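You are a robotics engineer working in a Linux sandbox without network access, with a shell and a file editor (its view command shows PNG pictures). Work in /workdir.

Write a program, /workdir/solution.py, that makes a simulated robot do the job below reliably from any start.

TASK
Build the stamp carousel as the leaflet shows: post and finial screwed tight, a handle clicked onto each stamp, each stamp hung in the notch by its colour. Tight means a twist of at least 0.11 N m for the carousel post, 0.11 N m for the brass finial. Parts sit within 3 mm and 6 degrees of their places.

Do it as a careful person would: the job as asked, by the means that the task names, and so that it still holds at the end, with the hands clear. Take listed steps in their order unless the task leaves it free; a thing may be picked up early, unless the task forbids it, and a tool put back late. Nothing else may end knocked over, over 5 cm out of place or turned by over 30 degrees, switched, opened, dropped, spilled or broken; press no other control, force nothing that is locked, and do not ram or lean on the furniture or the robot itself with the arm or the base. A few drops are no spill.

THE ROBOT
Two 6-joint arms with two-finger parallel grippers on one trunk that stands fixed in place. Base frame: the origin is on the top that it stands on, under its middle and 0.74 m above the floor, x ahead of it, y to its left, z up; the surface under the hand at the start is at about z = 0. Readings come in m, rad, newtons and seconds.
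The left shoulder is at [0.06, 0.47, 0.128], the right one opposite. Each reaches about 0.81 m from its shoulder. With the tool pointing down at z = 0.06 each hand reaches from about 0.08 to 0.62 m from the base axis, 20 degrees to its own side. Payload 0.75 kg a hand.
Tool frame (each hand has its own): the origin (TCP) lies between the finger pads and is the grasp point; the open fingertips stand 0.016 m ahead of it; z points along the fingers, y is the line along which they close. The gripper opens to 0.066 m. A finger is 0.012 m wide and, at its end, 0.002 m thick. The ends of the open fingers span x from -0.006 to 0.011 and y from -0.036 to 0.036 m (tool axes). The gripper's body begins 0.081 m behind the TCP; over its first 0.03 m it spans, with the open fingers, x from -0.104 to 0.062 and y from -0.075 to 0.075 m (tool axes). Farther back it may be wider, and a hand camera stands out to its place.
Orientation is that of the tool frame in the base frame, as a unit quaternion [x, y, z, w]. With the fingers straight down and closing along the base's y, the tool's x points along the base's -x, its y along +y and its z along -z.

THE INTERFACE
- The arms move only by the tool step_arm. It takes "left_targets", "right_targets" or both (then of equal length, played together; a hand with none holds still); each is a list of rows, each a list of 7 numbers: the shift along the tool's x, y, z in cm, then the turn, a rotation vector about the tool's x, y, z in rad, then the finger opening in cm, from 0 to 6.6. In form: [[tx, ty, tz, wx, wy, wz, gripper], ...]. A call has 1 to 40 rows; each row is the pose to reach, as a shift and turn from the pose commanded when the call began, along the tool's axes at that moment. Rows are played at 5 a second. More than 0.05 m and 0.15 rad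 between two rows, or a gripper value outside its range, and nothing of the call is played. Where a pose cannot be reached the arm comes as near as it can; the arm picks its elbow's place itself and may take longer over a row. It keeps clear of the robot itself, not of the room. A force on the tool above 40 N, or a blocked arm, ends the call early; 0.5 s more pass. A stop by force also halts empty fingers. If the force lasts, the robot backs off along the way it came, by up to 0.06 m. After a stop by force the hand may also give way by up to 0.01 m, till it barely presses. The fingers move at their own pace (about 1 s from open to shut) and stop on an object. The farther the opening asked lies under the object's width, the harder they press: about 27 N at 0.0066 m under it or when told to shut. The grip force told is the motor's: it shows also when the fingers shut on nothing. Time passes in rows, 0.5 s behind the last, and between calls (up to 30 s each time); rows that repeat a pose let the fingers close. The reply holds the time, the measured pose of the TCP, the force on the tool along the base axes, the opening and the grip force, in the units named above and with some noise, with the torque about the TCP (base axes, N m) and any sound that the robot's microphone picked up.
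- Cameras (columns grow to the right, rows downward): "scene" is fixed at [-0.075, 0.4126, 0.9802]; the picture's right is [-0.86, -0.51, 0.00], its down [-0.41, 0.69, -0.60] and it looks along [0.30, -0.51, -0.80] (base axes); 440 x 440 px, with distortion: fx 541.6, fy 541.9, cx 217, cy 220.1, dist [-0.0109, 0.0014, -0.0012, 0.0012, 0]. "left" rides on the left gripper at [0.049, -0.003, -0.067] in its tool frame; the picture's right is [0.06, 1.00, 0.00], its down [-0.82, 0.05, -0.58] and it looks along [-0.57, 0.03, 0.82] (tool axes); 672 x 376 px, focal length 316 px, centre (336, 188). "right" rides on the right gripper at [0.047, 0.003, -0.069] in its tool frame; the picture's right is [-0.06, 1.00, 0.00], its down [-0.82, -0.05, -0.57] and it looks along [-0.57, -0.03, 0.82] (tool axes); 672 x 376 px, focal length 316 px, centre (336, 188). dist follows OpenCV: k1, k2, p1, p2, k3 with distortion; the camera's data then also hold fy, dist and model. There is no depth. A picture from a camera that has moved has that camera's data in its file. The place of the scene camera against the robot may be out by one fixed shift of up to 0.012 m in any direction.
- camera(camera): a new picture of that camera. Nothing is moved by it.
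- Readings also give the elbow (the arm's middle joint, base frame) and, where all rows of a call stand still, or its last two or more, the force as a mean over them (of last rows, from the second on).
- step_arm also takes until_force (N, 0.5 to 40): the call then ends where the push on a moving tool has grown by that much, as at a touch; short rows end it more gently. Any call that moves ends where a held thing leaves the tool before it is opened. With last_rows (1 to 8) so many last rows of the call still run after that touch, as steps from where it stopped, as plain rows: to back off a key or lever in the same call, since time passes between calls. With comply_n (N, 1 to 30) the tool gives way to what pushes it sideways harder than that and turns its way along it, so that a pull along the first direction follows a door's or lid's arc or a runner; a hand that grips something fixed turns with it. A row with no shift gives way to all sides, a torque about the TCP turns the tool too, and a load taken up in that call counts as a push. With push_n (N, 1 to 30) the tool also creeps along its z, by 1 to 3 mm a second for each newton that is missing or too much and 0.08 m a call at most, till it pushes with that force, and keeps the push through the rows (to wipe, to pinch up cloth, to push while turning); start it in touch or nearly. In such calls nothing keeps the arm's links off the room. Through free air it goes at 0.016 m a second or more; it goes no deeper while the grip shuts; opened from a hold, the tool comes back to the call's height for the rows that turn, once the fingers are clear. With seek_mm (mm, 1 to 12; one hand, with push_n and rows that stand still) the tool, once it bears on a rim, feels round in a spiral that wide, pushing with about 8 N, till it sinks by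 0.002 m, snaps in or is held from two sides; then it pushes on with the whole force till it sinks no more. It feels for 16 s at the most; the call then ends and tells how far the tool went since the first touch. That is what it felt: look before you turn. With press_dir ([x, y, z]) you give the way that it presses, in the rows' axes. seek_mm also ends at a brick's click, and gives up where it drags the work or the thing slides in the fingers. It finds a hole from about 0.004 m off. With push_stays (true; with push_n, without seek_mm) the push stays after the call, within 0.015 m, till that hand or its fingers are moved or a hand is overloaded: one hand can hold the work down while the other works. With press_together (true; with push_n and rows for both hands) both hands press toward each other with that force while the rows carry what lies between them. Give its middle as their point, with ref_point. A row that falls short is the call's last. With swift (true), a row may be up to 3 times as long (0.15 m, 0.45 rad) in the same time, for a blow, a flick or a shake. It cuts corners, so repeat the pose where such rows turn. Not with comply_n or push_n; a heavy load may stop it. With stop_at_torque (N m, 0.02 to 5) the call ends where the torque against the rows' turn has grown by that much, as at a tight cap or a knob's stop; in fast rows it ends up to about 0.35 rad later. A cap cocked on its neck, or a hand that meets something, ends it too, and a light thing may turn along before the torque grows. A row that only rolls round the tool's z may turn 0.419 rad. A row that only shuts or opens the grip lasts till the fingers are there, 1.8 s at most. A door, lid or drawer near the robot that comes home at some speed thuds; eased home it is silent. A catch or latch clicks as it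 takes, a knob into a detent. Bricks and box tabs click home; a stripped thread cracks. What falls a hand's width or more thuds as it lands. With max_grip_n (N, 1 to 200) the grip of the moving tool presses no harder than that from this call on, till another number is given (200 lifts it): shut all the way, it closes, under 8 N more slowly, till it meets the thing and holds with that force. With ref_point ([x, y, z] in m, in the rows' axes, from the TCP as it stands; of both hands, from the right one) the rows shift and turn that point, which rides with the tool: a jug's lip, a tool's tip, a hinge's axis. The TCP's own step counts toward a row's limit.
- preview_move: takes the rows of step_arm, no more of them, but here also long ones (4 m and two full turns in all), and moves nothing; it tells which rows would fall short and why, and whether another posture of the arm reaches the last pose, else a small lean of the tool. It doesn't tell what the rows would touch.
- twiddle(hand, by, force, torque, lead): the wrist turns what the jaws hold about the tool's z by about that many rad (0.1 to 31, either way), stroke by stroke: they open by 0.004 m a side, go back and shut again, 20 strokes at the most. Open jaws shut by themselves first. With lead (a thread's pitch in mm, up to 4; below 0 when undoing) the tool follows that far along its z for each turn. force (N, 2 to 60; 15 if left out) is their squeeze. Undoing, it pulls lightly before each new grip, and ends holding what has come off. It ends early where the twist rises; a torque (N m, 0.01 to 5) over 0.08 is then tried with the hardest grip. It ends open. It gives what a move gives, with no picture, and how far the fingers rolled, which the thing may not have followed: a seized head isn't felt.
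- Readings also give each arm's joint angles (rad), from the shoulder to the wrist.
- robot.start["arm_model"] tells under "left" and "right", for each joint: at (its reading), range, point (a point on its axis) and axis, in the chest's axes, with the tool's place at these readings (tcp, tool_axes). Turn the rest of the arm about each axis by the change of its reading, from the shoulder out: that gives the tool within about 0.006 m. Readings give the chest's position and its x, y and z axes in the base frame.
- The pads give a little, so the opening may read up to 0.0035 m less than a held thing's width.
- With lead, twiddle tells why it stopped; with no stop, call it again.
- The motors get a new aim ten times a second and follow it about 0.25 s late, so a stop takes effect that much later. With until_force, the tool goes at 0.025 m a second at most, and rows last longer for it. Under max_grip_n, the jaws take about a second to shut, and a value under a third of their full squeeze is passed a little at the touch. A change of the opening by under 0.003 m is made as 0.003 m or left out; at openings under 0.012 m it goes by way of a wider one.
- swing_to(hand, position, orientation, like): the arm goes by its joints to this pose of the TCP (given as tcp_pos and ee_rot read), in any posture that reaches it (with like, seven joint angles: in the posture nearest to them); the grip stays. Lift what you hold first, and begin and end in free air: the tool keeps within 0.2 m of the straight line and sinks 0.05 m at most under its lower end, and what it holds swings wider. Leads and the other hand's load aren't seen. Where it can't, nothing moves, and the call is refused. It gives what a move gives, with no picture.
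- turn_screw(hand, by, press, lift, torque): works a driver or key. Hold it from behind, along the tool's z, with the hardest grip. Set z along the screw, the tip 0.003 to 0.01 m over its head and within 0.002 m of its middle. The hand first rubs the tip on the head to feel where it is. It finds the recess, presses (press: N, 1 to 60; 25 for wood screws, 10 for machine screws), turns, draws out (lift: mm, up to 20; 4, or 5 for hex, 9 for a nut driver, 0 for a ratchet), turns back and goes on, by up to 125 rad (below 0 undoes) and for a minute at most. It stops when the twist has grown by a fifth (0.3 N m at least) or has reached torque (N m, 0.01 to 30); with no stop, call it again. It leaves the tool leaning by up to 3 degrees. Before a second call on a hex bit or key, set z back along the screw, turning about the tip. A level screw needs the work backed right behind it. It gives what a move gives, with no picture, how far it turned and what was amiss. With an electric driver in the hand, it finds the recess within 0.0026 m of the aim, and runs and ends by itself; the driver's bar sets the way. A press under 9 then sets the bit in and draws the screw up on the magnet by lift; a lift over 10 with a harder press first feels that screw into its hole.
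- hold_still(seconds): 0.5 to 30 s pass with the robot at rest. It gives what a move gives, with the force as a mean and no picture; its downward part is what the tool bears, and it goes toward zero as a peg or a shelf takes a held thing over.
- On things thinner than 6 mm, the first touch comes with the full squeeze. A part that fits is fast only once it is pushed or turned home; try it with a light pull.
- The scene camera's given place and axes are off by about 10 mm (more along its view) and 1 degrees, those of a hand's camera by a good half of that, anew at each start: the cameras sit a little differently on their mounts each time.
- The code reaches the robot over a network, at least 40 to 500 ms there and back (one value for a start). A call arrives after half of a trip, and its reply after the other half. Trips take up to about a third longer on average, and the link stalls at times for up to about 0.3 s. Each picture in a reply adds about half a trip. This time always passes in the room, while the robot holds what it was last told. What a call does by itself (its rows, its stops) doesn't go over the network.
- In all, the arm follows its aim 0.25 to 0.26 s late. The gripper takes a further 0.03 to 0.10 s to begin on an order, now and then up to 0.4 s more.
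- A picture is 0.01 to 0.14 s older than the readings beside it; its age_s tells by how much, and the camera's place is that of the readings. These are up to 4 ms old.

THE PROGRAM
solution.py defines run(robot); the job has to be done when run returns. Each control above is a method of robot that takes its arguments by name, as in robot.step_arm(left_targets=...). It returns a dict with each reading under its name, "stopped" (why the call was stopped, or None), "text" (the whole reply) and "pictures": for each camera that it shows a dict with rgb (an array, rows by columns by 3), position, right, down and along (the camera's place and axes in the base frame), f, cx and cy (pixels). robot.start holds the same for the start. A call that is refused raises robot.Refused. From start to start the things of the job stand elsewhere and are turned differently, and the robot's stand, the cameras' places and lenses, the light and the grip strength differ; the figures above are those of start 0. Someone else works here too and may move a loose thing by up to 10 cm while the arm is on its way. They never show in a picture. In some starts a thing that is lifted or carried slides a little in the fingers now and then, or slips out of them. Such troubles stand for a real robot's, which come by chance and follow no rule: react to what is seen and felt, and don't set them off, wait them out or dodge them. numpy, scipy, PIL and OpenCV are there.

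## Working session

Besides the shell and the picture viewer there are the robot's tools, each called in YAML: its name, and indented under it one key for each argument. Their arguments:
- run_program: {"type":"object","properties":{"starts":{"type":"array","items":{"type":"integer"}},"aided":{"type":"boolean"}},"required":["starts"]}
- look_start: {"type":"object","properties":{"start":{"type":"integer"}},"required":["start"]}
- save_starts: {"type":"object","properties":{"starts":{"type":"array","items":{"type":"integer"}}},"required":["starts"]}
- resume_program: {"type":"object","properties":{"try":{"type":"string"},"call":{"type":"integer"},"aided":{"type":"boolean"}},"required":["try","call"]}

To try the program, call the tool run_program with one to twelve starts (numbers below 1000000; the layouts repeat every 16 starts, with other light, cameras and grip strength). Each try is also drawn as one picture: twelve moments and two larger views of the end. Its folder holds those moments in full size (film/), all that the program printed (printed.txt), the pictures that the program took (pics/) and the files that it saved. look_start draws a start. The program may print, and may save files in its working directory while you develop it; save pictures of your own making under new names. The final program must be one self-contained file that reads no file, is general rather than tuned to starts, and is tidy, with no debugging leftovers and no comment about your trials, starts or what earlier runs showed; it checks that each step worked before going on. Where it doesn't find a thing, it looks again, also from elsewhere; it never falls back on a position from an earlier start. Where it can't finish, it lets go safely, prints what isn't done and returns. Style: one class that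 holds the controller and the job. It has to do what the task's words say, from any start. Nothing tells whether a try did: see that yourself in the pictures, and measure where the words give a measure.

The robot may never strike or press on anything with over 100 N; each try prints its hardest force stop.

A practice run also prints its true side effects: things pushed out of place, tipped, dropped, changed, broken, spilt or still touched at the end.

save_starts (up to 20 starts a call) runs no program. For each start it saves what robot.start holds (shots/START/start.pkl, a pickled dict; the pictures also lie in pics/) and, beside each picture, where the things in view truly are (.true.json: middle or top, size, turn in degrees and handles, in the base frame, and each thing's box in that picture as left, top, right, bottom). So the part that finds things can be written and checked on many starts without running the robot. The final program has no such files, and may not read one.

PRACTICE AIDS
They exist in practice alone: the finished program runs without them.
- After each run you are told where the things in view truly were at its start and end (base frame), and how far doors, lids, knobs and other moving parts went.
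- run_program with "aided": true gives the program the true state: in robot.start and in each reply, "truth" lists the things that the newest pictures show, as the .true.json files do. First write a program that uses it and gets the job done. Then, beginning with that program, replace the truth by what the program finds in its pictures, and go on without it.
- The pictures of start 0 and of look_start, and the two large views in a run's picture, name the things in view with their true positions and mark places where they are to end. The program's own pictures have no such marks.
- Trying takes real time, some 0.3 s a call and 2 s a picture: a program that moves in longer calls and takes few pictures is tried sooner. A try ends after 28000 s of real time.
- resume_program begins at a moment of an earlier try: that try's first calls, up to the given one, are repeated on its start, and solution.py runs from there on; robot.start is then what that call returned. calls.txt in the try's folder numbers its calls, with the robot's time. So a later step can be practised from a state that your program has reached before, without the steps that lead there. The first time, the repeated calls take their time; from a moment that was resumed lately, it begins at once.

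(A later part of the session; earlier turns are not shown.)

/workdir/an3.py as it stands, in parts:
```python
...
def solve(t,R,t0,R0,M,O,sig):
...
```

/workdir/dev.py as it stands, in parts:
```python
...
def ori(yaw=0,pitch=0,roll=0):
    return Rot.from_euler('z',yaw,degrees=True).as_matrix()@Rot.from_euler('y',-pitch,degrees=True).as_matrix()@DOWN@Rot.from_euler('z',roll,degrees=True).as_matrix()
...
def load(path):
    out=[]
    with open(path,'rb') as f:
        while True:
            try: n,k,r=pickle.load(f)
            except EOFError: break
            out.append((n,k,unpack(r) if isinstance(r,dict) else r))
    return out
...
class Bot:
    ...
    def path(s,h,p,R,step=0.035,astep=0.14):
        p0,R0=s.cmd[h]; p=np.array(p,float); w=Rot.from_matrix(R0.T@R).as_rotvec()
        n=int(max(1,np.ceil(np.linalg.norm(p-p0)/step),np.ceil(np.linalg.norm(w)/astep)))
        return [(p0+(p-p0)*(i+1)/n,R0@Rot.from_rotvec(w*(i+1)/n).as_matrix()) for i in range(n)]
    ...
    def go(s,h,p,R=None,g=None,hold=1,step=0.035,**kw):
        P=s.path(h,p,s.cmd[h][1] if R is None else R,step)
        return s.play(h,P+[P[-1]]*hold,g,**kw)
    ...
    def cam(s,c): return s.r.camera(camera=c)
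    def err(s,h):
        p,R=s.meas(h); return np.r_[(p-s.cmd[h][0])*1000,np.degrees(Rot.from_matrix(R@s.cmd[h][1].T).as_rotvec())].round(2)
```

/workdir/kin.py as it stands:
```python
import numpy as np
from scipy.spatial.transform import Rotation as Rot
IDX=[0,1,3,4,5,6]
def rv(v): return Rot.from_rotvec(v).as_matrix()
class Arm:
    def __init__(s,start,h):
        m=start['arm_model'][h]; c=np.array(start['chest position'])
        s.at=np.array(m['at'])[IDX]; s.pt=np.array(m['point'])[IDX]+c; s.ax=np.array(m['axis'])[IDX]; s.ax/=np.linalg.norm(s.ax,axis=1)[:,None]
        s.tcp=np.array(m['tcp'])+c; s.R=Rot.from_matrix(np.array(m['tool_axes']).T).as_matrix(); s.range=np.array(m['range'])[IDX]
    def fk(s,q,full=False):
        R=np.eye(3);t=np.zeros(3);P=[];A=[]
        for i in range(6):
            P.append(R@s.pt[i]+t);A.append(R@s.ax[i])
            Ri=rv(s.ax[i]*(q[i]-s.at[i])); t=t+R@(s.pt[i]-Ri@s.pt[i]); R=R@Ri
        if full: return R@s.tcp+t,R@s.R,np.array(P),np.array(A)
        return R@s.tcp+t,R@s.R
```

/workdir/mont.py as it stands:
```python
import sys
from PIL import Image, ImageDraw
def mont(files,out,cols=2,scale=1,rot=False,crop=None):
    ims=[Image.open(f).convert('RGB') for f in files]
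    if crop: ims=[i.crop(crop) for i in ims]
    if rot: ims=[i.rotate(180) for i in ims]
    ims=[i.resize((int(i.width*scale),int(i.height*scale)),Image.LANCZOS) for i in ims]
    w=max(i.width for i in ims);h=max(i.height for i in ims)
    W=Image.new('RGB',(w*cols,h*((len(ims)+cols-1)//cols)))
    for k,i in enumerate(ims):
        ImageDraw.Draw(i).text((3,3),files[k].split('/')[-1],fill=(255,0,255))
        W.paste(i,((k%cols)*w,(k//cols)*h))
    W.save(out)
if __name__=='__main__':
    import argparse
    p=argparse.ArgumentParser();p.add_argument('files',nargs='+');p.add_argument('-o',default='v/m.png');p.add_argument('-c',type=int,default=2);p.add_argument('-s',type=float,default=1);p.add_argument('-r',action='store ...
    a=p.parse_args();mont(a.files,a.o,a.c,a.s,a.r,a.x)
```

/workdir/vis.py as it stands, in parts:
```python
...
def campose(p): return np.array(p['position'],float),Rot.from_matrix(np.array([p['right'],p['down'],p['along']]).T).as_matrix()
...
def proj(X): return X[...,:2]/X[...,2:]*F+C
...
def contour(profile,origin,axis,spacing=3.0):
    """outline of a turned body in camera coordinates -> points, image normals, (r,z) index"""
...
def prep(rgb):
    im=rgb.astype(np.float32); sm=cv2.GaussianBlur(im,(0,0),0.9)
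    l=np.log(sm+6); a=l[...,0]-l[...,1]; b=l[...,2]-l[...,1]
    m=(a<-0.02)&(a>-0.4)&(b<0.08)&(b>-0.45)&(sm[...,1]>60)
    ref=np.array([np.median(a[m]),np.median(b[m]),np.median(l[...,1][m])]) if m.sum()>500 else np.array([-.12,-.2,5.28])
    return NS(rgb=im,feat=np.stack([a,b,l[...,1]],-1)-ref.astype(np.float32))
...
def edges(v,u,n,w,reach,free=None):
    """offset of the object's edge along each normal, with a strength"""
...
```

View /workdir/v/m.png

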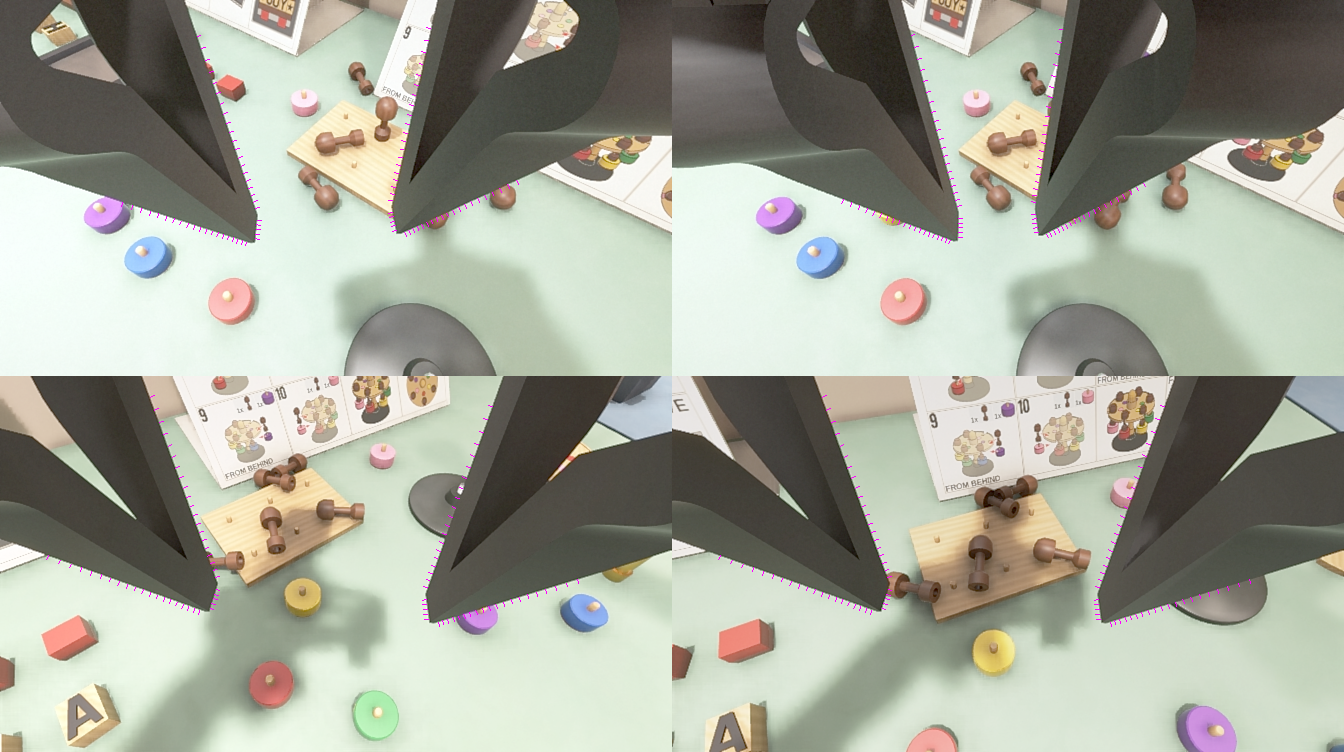

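```bash
cd /workdir; cat > solution.py <<'EOF'
import sys; sys.path.insert(0,'/workdir')
from dev import *
def run(robot):
    b=Bot(robot); h='right'
    def view(p,R,z=0.2):
        b.go(h,[p[0],p[1],z],R,hold=0); b.go(h,p,R,step=0.02); b.cam(h); print(b.err(h)); b.go(h,[p[0],p[1],z],R,hold=0)
    view([0.41,-0.415,0.06],ori(0,0))
    view([0.40,-0.415,0.045],ori(0,15))
    view([0.297,-0.445,0.04],ori(100,35))
    view([0.259,-0.29,0.085],ori(-90,35))
    view([0.259,-0.315,0.115],ori(-90,35))
    view([0.259,-0.305,0.05],ori(-90,40))
    view([0.264,-0.14,0.055],ori(-90,40))
    view([0.213,-0.035,0.04],ori(75,35))
    view([0.405,-0.115,0.04],ori(0,0))
    view([0.415,-0.125,0.04],ori(80,0))
    view([0.455,-0.035,0.07],ori(60,30))
    view([0.46,-0.165,0.045],ori(20,10))
EOF
```

```text
(no output)
```

run_program:
  starts: [0]

```text
start 0: the program ran to its end; ended at 71 s after 48 calls; force stops 0; side effects: none; picture: runs/005_start0/film.png
truly, at the start (base frame, m): carousel foot middle [0.264, -0.175, 0.019], turned 45.0 degrees; carousel wheel middle [0.423, -0.415, 0.012], turned 5.0 degrees; red stamp block middle [0.218, -0.015, 0.015], turned 58.0 degrees; yellow stamp block middle [0.277, 0.067, 0.015], turned -104.0 degrees; green stamp block middle [0.165, -0.31, 0.015], turned 108.0 degrees; blue stamp block middle [0.198, 0.078, 0.015], turned -26.0 degrees; purple stamp block middle [0.199, 0.152, 0.015], turned -133.0 degrees; pink stamp block middle [0.455, 0.105, 0.015], turned -94.0 degrees; carousel post middle [0.259, -0.339, 0.053], turned 105.0 degrees; brass finial middle [0.289, -0.423, 0.014], turned -102.0 degrees; stamp handle middle [0.418, 0.02, 0.022], turned 13.0 degrees; stamp handle middle [0.356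, 0.0, 0.012], turned 159.0 degrees; stamp handle middle [0.415, -0.115, 0.012], turned -99.0 degrees; stamp handle middle [0.544, 0.075, 0.011], turned 159.0 degrees; stamp handle middle [0.465, -0.011, 0.038], turned 90.0 degrees; stamp handle middle [0.48, -0.158, 0.011], turned -60.0 degrees
truly, at the end (base frame, m): carousel foot middle [0.264, -0.175, 0.019], turned 45.0 degrees; carousel wheel middle [0.421, -0.51, 0.012], turned 12.0 degrees; red stamp block middle [0.218, -0.015, 0.015], turned 58.0 degrees; yellow stamp block middle [0.277, 0.067, 0.015], turned -104.0 degrees; green stamp block middle [0.165, -0.31, 0.015], turned 108.0 degrees; blue stamp block middle [0.198, 0.078, 0.015], turned -26.0 degrees; purple stamp block middle [0.199, 0.152, 0.015], turned -133.0 degrees; pink stamp block middle [0.455, 0.105, 0.015], turned -94.0 degrees; carousel post middle [0.259, -0.339, 0.053], turned 105.0 degrees; brass finial middle [0.289, -0.423, 0.014], turned -102.0 degrees; stamp handle middle [0.418, 0.02, 0.022], turned 13.0 degrees; stamp handle middle [0.356, 0.0, 0.012], turned 159.0 degrees; stamp handle middle [0.415, -0.115, 0.012], turned -99.0 degrees; stamp handle middle [0.544, 0.075, 0.011], turned 159.0 degrees; stamp handle middle [0.465, -0.011, 0.038], turned 90.0 degrees; stamp handle middle [0.48, -0.158, 0.011], turned -60.0 degrees
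[ 0.2   0.5   3.6   0.23 -0.46  0.11]
[ 2.3  -0.9   3.8   0.26 -0.06 -0.2 ]
[ 1.9  -0.7   4.3  -0.01 -0.58  0.19]
[ 1.490e+01 -5.830e+01  2.700e+00  6.000e-02 -8.300e-01 -6.747e+01]
[ -6.6  -43.6    3.2    0.41  -0.81 -67.06]
[  3.3  -46.8    4.6   -0.07  -1.03 -67.38]
[  87.8  -175.2     4.6    -0.23   -1.25  -67.79]
[ 127.3  -284.5    25.      2.4     4.95  126.97]
[-118.3    -4.4    10.6     2.13    5.11  127.15]
[-125.3    20.5    10.1     2.2     5.56  127.23]
[-260.1   -90.6    17.3     1.85    5.35  127.38]
[-165.5   120.7     6.2     1.99    5.51  127.02]
```

```bash
cd /workdir; python3 mont.py -r -c 3 $(ls runs/005_start0/pics/*right.png | tail -12)
```

```text
(no output)
```

View /workdir/v/m.png

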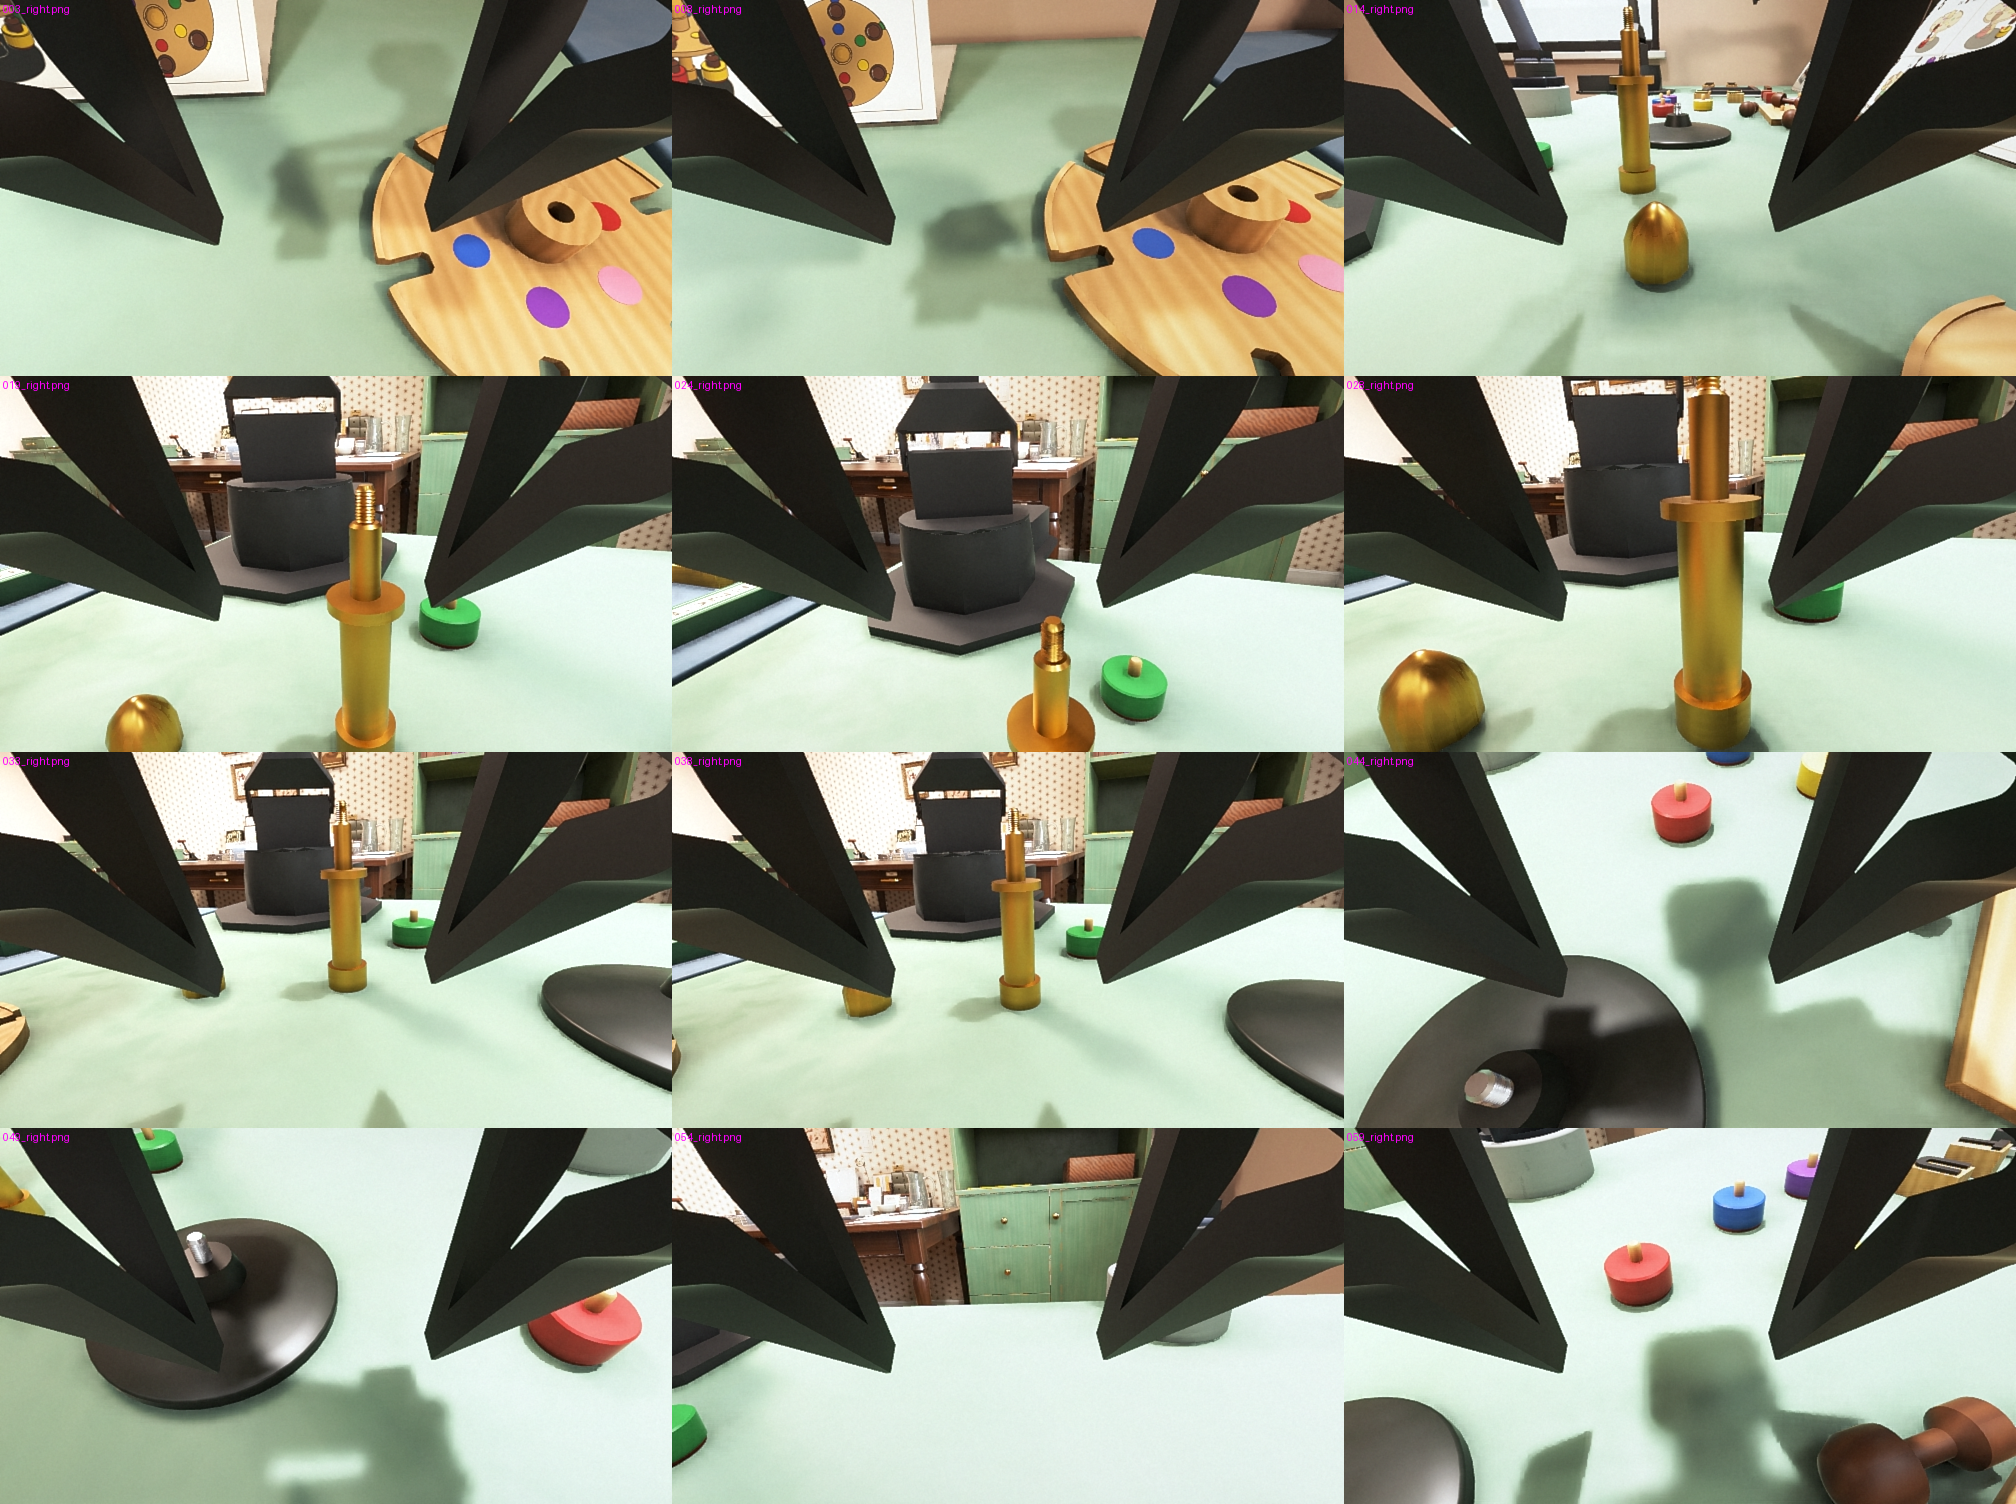

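```bash
cd /workdir; cat >> kin.py <<'EOF'
def jac(arm,q):
    p,R,P,A=arm.fk(q,True); return np.r_[np.cross(A,p-P).T,A.T]
def ik(arm,p,R,q):
    q=q.copy()
    for i in range(20):
        a,B=arm.fk(q); e=np.r_[p-a,Rot.from_matrix(R@B.T).as_rotvec()]
        q+=np.linalg.solve(jac(arm,q),e)
        if abs(e).max()<1e-7: break
    return q
EOF
cat > an6.py <<'EOF'
from dev import *; from kin import *
np.set_printoptions(precision=3,suppress=True,linewidth=200)
import PIL.Image, PIL.ImageDraw
W=np.full((1000,1800,3),255,np.uint8)
for ri,run in enumerate(('004_start0','004_start3')):
    L=load(f'runs/{run}/log.pkl'); arms={h:Arm(L[0][2],h) for h in('left','right')}
    D={'left':[],'right':[]}
    for n,k,r in L:
        if n=='step_arm': st=r; txt=r['text']
        if n=='note' and k=='cmd':
            h,(p,R)=r[0]; q=np.array(st[h+'_joint angles'])[IDX]; qc=ik(arms[h],p,R,q)
            tau=jac(arms[h],q).T@np.r_[st.get(h+'_mean force',st[h+'_contact_force']),st[h+'_torque']]
            D[h].append(np.r_[q-qc,tau,q])
            if len(D[h]) in (17,23) and ri==0: print([l for l in txt.split('\n') if not l.startswith(('left_','right_','chest'))])
    for h,sl in (('right',slice(0,22)),('right',slice(23,None)),('left',slice(0,16)),('left',slice(17,None))):
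        d=np.array(D[h])[sl]; o=[]
        for j in range(6):
            c=np.polyfit(d[:,6+j],d[:,j],1); o.append((round(1/c[0],1),round(np.degrees(c[1]),2),round(np.degrees(np.std(np.polyval(c,d[:,6+j])-d[:,j])),2)))
        print(run,h,sl.start,' '.join(f'K{a} o{b} s{c} |' for a,b,c in o))
        print('     tau lo',np.percentile(d[:,6:12],15,0),'hi',np.percentile(d[:,6:12],85,0))
    d=np.array(D['right'])[23:]
    for j in range(6):
        for a in d: cv2.circle(W,(int(150+300*j+np.degrees(a[j]-d[:,j].mean())*150),int(250+500*ri-a[6+j]*(40 if j<3 else 400))),2,(0,0,0),-1)
cv2.imwrite('v/m.png',cv2.resize(W,None,fx=.7,fy=.7,interpolation=cv2.INTER_AREA))
EOF
python3 an6.py
```

```text
['clock: 43.2', "right joints allow a turn about the tool's z of: [2.094, -3.84]"]
['clock: 58.8', "right hand out of reach, approached as far as the arm can: row 4 (row 4: the arm would meet the robot's body; short by 0.018 m and 0.017 rad)", "right joints allow a turn about the tool's z of: [4.014, -1.92]"]
['clock: 157.0', "left joints allow a turn about the tool's z of: [2.443, -3.491]"]
['clock: 171.8', "left joints allow a turn about the tool's z of: [2.443, -3.491]"]
004_start0 right 0 K120.9 o0.18 s0.17 | K-154.3 o0.52 s0.52 | K294.3 o-0.14 s0.37 | K422.0 o-0.49 s0.23 | K-1148.0 o0.28 s0.23 | K26.2 o0.27 s0.31 |
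     tau lo [-0.166 -0.106 -1.412 -0.076 -1.028 -0.03 ] hi [0.202 0.691 1.927 0.142 1.204 0.008]
004_start0 right 23 K774.7 o-2.18 s0.27 | K-1809.7 o0.25 s0.71 | K169.6 o0.81 s0.27 | K121.3 o-0.7 s0.18 | K-343.9 o-0.23 s0.21 | K12.9 o-0.82 s0.3 |
     tau lo [-0.179 -0.222 -1.636 -0.127 -1.124 -0.017] hi [0.275 0.619 1.559 0.149 0.944 0.019]
004_start0 left 0 K-367.4 o0.08 s0.17 | K-100.6 o0.44 s0.6 | K219.5 o0.51 s0.41 | K84.3 o-0.72 s0.09 | K-521.5 o-0.18 s0.31 | K56.9 o0.15 s0.25 |
     tau lo [-0.256 -0.208 -1.673 -0.114 -1.1   -0.02 ] hi [0.189 0.437 1.687 0.066 1.102 0.017]
004_start0 left 17 K-81.6 o-0.22 s0.94 | K-1.2 o-37.04 s211.04 | K-7.0 o90.86 s424.82 | K130.9 o-0.58 s0.28 | K1.8 o-37.89 s209.6 | K-35.0 o-2.24 s0.95 |
     tau lo [-0.147 -0.258 -1.854 -0.082 -1.451 -0.023] hi [0.15  0.666 1.721 0.102 1.11  0.018]
004_start3 right 0 K156.2 o0.27 s0.17 | K-125.2 o0.53 s0.48 | K341.4 o-0.25 s0.23 | K143.3 o-0.34 s0.28 | K-934.0 o0.21 s0.24 | K7.2 o0.22 s0.26 |
     tau lo [-0.145 -0.027 -1.444 -0.081 -1.127 -0.016] hi [0.106 0.629 1.704 0.063 1.076 0.021]
004_start3 right 23 K1409.9 o-2.14 s0.25 | K1046.7 o0.22 s0.65 | K222.9 o0.8 s0.34 | K177.2 o-0.58 s0.16 | K-367.9 o-0.35 s0.25 | K577.2 o-0.93 s0.26 |
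     tau lo [-0.256 -0.266 -1.536 -0.128 -1.053 -0.032] hi [0.244 0.576 1.42  0.125 0.843 0.027]
004_start3 left 0 K-116.8 o0.09 s0.29 | K-63.9 o-0.16 s0.53 | K209.9 o0.46 s0.48 | K-548.4 o0.15 s0.18 | K-490.9 o-0.21 s0.34 | K107.8 o0.2 s0.28 |
     tau lo [-0.076 -0.058 -1.429 -0.07  -0.961 -0.016] hi [0.086 0.455 1.509 0.075 1.019 0.021]
004_start3 left 17 K-199.9 o-0.66 s1.06 | K5.4 o9.82 s72.37 | K-6.9 o-24.08 s144.47 | K50.5 o0.33 s0.43 | K6.7 o12.66 s71.95 | K4.4 o-2.99 s1.01 |
     tau lo [-0.252 -0.294 -1.772 -0.149 -1.179 -0.016] hi [0.306 0.462 1.55  0.111 1.065 0.015]
```

View /workdir/v/m.png

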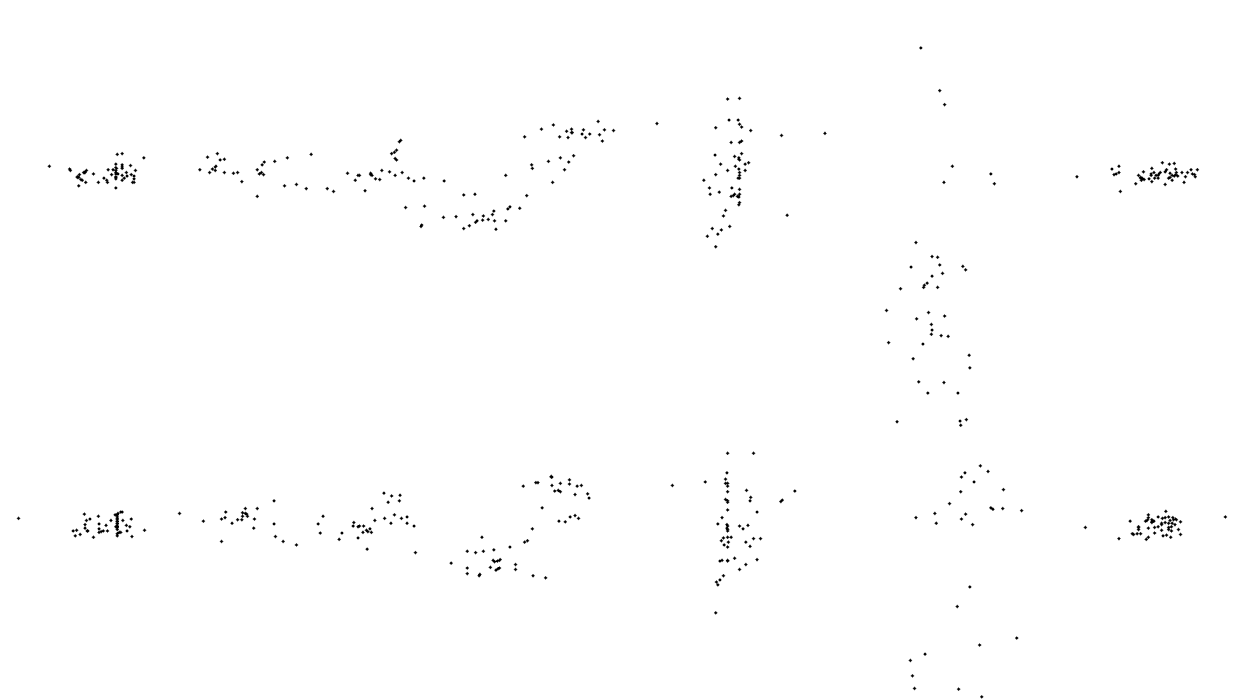

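```bash
cd /workdir; cat > an6.py <<'EOF'
from dev import *; from kin import *
np.set_printoptions(precision=2,suppress=True,linewidth=200)
W=np.full((900,1500,3),255,np.uint8)
for ri,run in enumerate(('004_start0','004_start3')):
    L=load(f'runs/{run}/log.pkl'); arms={h:Arm(L[0][2],h) for h in('left','right')}
    D={'left':[],'right':[]}
    for n,k,r in L:
        if n=='step_arm': st=r; txt=r['text']
        if n=='note' and k=='cmd':
            h,(p,R)=r[0]; q=np.array(st[h+'_joint angles'])[IDX]; qc=ik(arms[h],p,R,q)
            D[h].append(np.r_[q,qc])
    for h,sl in (('right',slice(5,22)),('left',slice(6,16))):
        d=np.array(D[h])[sl]; e=np.degrees(d[1:,:6]-d[1:,6:]); s=np.sign(np.diff(d[:,6:],axis=0))
        print(run,h,'moving +',np.array([e[s[:,j]>0,j].mean() for j in range(6)]),'moving -',np.array([e[s[:,j]<0,j].mean() for j in range(6)]),'sd',np.array([e[s[:,j]<0,j].std() for j in range(6)]))
    d=np.degrees(np.array(D['right'])[-38:-1]); d-=d[0]
    for j in range(6):
        for c,col in ((j,(0,0,255)),(6+j,(0,0,0))):
            cv2.polylines(W,[np.c_[ri*750+10+np.arange(len(d))*19,75+j*150-(d[:,c]-d[:,6+j].mean())*(50 if j in (0,3,5) else 25)].astype(np.int32)],False,col,1,cv2.LINE_AA)
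cv2.imwrite('v/m.png',W)
EOF
python3 an6.py
```

```text
004_start0 right moving + [ 0.15  0.1  -0.46 -0.44  0.18 -0.07] moving - [ 0.19  0.96  0.13 -0.47  0.38  0.5 ] sd [0.26 0.44 0.54 0.31 0.25 0.24]
004_start0 left moving + [ 0.1   0.08 -0.06 -0.73 -0.08 -0.03] moving - [ 0.18  1.21  0.51 -0.79  0.09  0.23] sd [0.12 0.15 0.22 0.05 0.24 0.17]
004_start3 right moving + [ 0.17  0.05 -0.51 -0.27  0.01 -0.12] moving - [ 0.19  1.    0.04 -0.29  0.28  0.29] sd [0.13 0.26 0.28 0.36 0.24 0.14]
004_start3 left moving + [-0.18 -0.89  0.14  0.1  -0.62 -0.01] moving - [ 0.03  0.46  1.06  0.06 -0.14  0.09] sd [0.2  0.34 0.72 0.09 0.28 0.18]
```

View /workdir/v/m.png

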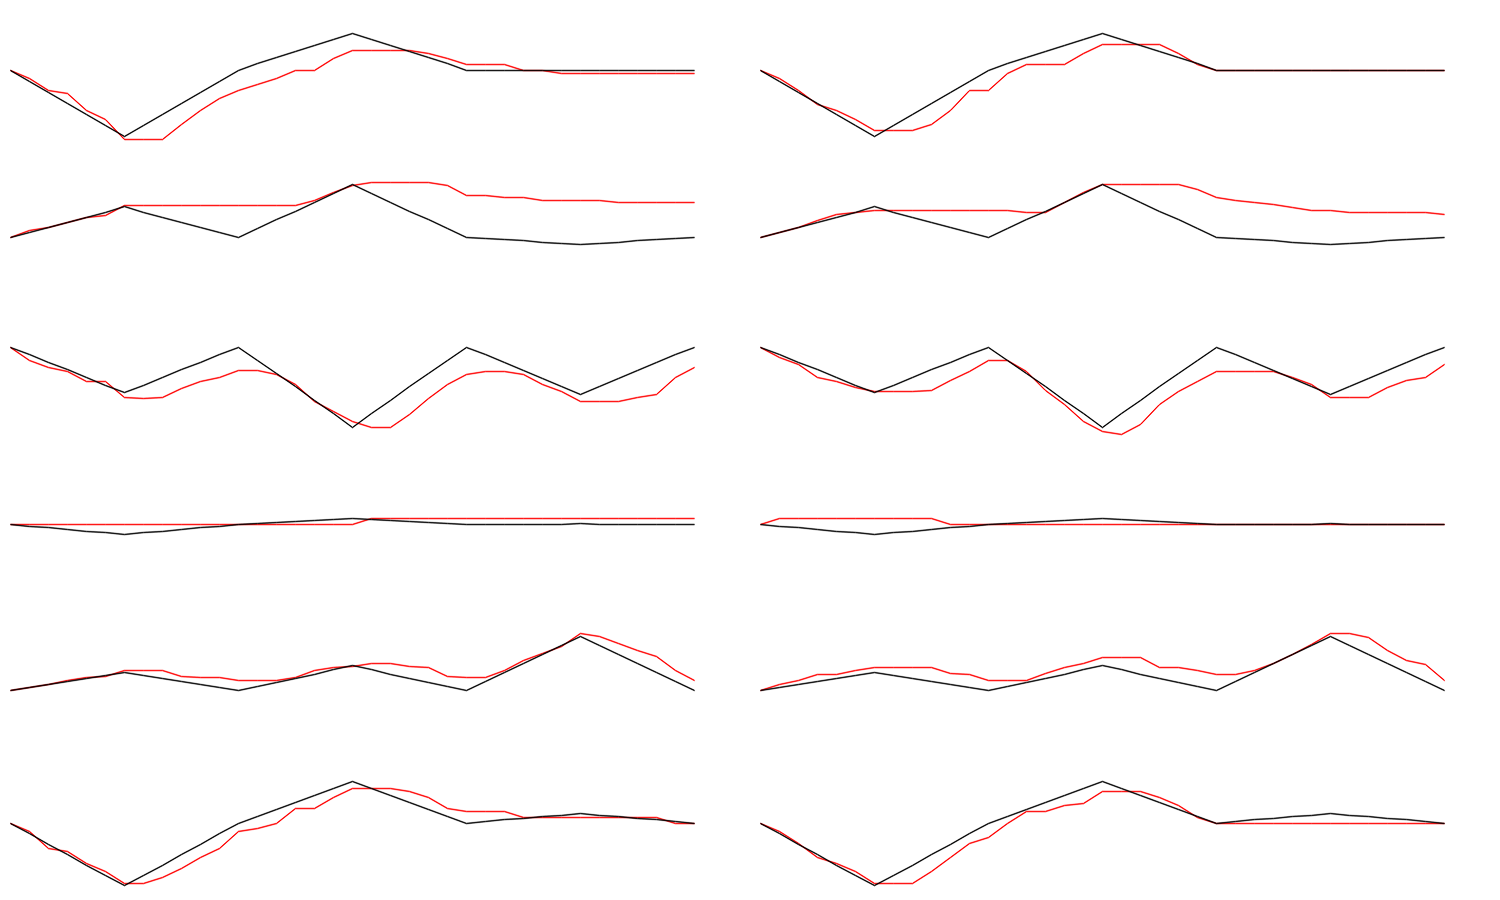

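```bash
cd /workdir; cat > an7.py <<'EOF'
import sys,pickle
from dev import *; from kin import IDX,Arm; from vis import *
from scipy.optimize import least_squares
np.set_printoptions(precision=2,suppress=True,linewidth=200)
def grav(arm,q):
    p,R,P,A=arm.fk(q,True)
    coms=[(1,(P[1]+P[2])/2,.8),(2,(P[2]+P[4])/2,.7),(4,P[4]+R[:,2]*.09,.6)]
    return np.array([sum(m*np.cross(c-P[j],[0,0,-9.81])@A[j] for l,c,m in coms if l>=j) for j in range(6)])
x=np.r_[np.radians([0.01,-0.88,0.09,0.37,-1.31,-0.02]),np.array([4.56,-2.9,-4.99])/1000,np.radians([.12,.28,-.6]),np.radians([.04,.28,-.4])]
V=[]
for run in('005_start0','003_start0'):
  if run[2]=='5': L=load(f'runs/{run}/log.pkl'); s0=L[0][2]
  else: L=[y for st,c in pickle.load(open(f'runs/{run}/log.pkl','rb')) for y in(('step_arm',0,st),('camera',0,c))]
  a=Arm(s0,'right')
  for n,k,r in L:
    if n=='step_arm': st=r
    if n=='camera':
        p=r['pictures']['right'];t0,R0=campose(p);q=np.array(st['right_joint angles'])[IDX];G=grav(a,q);_,Rt,P,A=a.fk(q,True)
        dq=x[:6]+np.r_[0,x[12]*G[1],x[13]*G[2],x[14]*G[3],x[14]*G[4],0]; t=t0+Rt@x[6:9]; R=rv(Rt@x[9:12])@R0
        for j in range(5,-1,-1):
            Q=rv(A[j]*dq[j]); t=P[j]+Q@(t-P[j]); R=Q@R
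        v=prep(p['rgb']);v.t,v.R=t,R;V.append(v)
pickle.dump(V,open('an7.pkl','wb'))
def dirv(az,tilt): az,tilt=np.radians([az,tilt]); return np.array([np.sin(tilt)*np.cos(az),np.sin(tilt)*np.sin(az),np.cos(tilt)])
JOBS={
'post':(lambda g:[0,0,g[0],0,g[0],g[1],g[2],g[1],g[2],g[3],13,g[3],13,g[4],g[5],g[4],g[5],g[6]-1,g[5]-1,g[6],g[7],g[6],g[7],105,g[7]-1,106,0,106],[10,13,8,68,72,4.8,96,3],[.259,-.339,0],(0,0),[2,3,4,5,6,7],W['post']),
'finial':(lambda g:[0,0,g[0],0,g[0],g[1],g[2],18,g[3],23,g[4],27,0,27],[12.2,12,10.5,7,2],[.289,-.423,0],(0,0),[2,3,5,17],W['post']),
'foot':(lambda g:[0,0,60,0,60,g[0],g[1],g[2],g[3],g[4],g[5],g[6],g[7],g[6],g[7],37,g[7]-1,38,0,38],[6.5,56,9.5,15,14,12,26,4],[.264,-.175,0],(0,0),[2,6,7,8,9,18],[0,0,-1]),
'block':(lambda g:[0,0,g[0],0,g[0],2,18,2,18,g[1]-1,17,g[1],g[2],g[1],g[2],28,g[2]-1,29,0,29],[17,19.5,3.5],[.218,-.015,0],(0,0),[8,11,20],W['red']),
'handle':(lambda g:[0,0,g[0],0,g[0],g[1],g[2],g[3],g[2],g[4],g[5],g[4],12.5,g[6],12.5,g[7],g[8],52,g[9],56,0,56],[10,12,4.5,14,35,11,37,46,10.5,5],[.415,-.115,.0115],(171,85),[19,18,12],W['handle']),
}
ims=[]
for name in sys.argv[1:]:
    f,g0,o0,(az,tl),views,w=JOBS[name]; g=np.array(g0,float); o0=np.array(o0); pz=np.zeros(5); dv=np.zeros((len(views),3)); ng=len(g)
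    def pose(pz,d,v):
        a=dirv(az+pz[3],tl+pz[4]) if name=='handle' else np.array([0,0,1.]); o=o0+(pz[:3]+d)/1000-(a*.028 if name=='handle' else 0); return v.R.T@(o-v.t),v.R.T@a
    if name=='handle':
        best=[]
        for z in range(0,360,5):
            az=z;o,a=pose(pz,dv[0],V[views[0]]);X,n,S,B=contour(mm(f(g)),o,a);best.append((np.minimum(edges(V[views[0]],proj(X),n,w,4)[1],.6).sum(),z))
        az=max(best)[1];print('az',az)
    for reach in(10,8,6,4,3,2,2):
        M=[]
        for i,vi in enumerate(views):
            v=V[vi];o,a=pose(pz,dv[i],v);X,n,S,B=contour(mm(f(g)),o,a,2);e,st,fi,fo=edges(v,proj(X),n,w,reach);ok=st>.15
            if name=='foot':
                e2,st2,_,_=edges(v,proj(X),n,[0,0,1],reach);m=S[:,0]>5.5;e[m]=e2[m];ok[m]=st2[m]>.15
            if name=='block':
                e2,st2,_,_=edges(v,proj(X),n,[-1,-1,0],reach);m=S[:,0]>5.5;e[m]=e2[m];ok[m]=st2[m]>.15
            M.append((S[ok],n[ok],e[ok],B))
        def fun(x):
            pr=mm(f(x[:ng]));k=np.arange(len(pr));out=[];d=x[ng+5:-1].reshape(-1,3)
            for i,(S,n,e,B) in enumerate(M):
                o,a=pose(x[ng:ng+5],d[i],V[views[i]]);r=np.interp(S[:,0],k,pr[:,0]);z=np.interp(S[:,0],k,pr[:,1])
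                X=o+np.outer(z,a)+np.c_[r*np.cos(S[:,1]),r*np.sin(S[:,1])]@B[:2];res=((proj(X)-e)*n).sum(1)+x[-1];c=(reach*.25)**2
                out.append(np.sign(res)*np.sqrt(c*np.log1p(res**2/c)))
            return np.r_[np.concatenate(out),(x[:ng]-g0)/4,x[ng:ng+5]/[1,1,.2,20,2],d.ravel()/1,x[-1]*10]
        s=least_squares(fun,np.r_[g,pz,dv.ravel(),0]);g=s.x[:ng];pz=s.x[ng:ng+5];dv=s.x[ng+5:-1].reshape(-1,3)
    print(name,np.round(f(g),1).tolist(),pz,'bias',s.x[-1].round(2),'dv',abs(dv).max().round(1))
    for i in {'post':(1,3),'finial':(0,2),'foot':(0,3),'block':(0,2),'handle':(0,1)}[name]:
        v=V[views[i]];o,a=pose(pz,dv[i],v);u=proj(contour(mm(f(g)),o,a,2)[0]);lo=u.min(0)-6;sc=min(480/(u.max(0)+6-lo))
        im=cv2.warpAffine((255*(v.rgb/255)**.7).astype(np.uint8),np.array([[sc,0,-lo[0]*sc],[0,sc,-lo[1]*sc]]),(480,480),flags=cv2.INTER_CUBIC)
        for p in (u-lo)*sc: cv2.circle(im,tuple(int(i) for i in p.round()),1,(255,0,255),-1)
        ims.append(im[::-1,::-1])
while len(ims)%4: ims.append(ims[0]*0)
cv2.imwrite('v/m.png',np.vstack([np.hstack(ims[i:i+4]) for i in range(0,len(ims),4)])[:,:,::-1])
EOF
time python3 an7.py post finial foot block handle
```

```text
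post [0.0, 0.0, 11.9, 0.0, 11.9, 14.1, 8.9, 14.1, 8.9, 66.3, 13.0, 66.3, 13.0, 70.2, 5.0, 70.2, 5.0, 92.9, 4.0, 93.9, 2.8, 93.9, 2.8, 105.0, 1.8, 106.0, 0.0, 106.0] [ 0.97  0.42  0.1  -0.   -0.  ] bias -0.05 dv 1.9
finial [0.0, 0.0, 12.6, 0.0, 12.6, 11.5, 10.8, 18.0, 6.7, 23.0, 1.7, 27.0, 0.0, 27.0] [ 0.96  0.08  0.11  0.   -0.  ] bias -0.02 dv 1.5
foot [0.0, 0.0, 60.0, 0.0, 60.0, 6.1, 58.2, 7.5, 15.6, 15.3, 12.3, 25.7, 4.0, 25.7, 4.0, 37.0, 3.0, 38.0, 0.0, 38.0] [ 0.57 -0.05  0.09  0.    0.  ] bias -0.05 dv 1.7
block [0.0, 0.0, 16.2, 0.0, 16.2, 2.0, 18.0, 2.0, 18.0, 18.7, 17.0, 19.7, 3.3, 19.7, 3.3, 28.0, 2.3, 29.0, 0.0, 29.0] [ 0.15  0.25 -0.07 -0.   -0.  ] bias -0.12 dv 1.5
az 185
handle [0.0, 0.0, 9.8, 0.0, 9.8, 10.9, 4.4, 16.0, 4.4, 35.2, 11.8, 35.2, 12.5, 39.6, 12.5, 46.8, 10.1, 52.0, 4.3, 56.0, 0.0, 56.0] [ 0.74  0.32  0.05 -2.29  1.01] bias -0.03 dv 0.8
real	0m4.727s
user	0m7.946s
sys	0m0.358s
```

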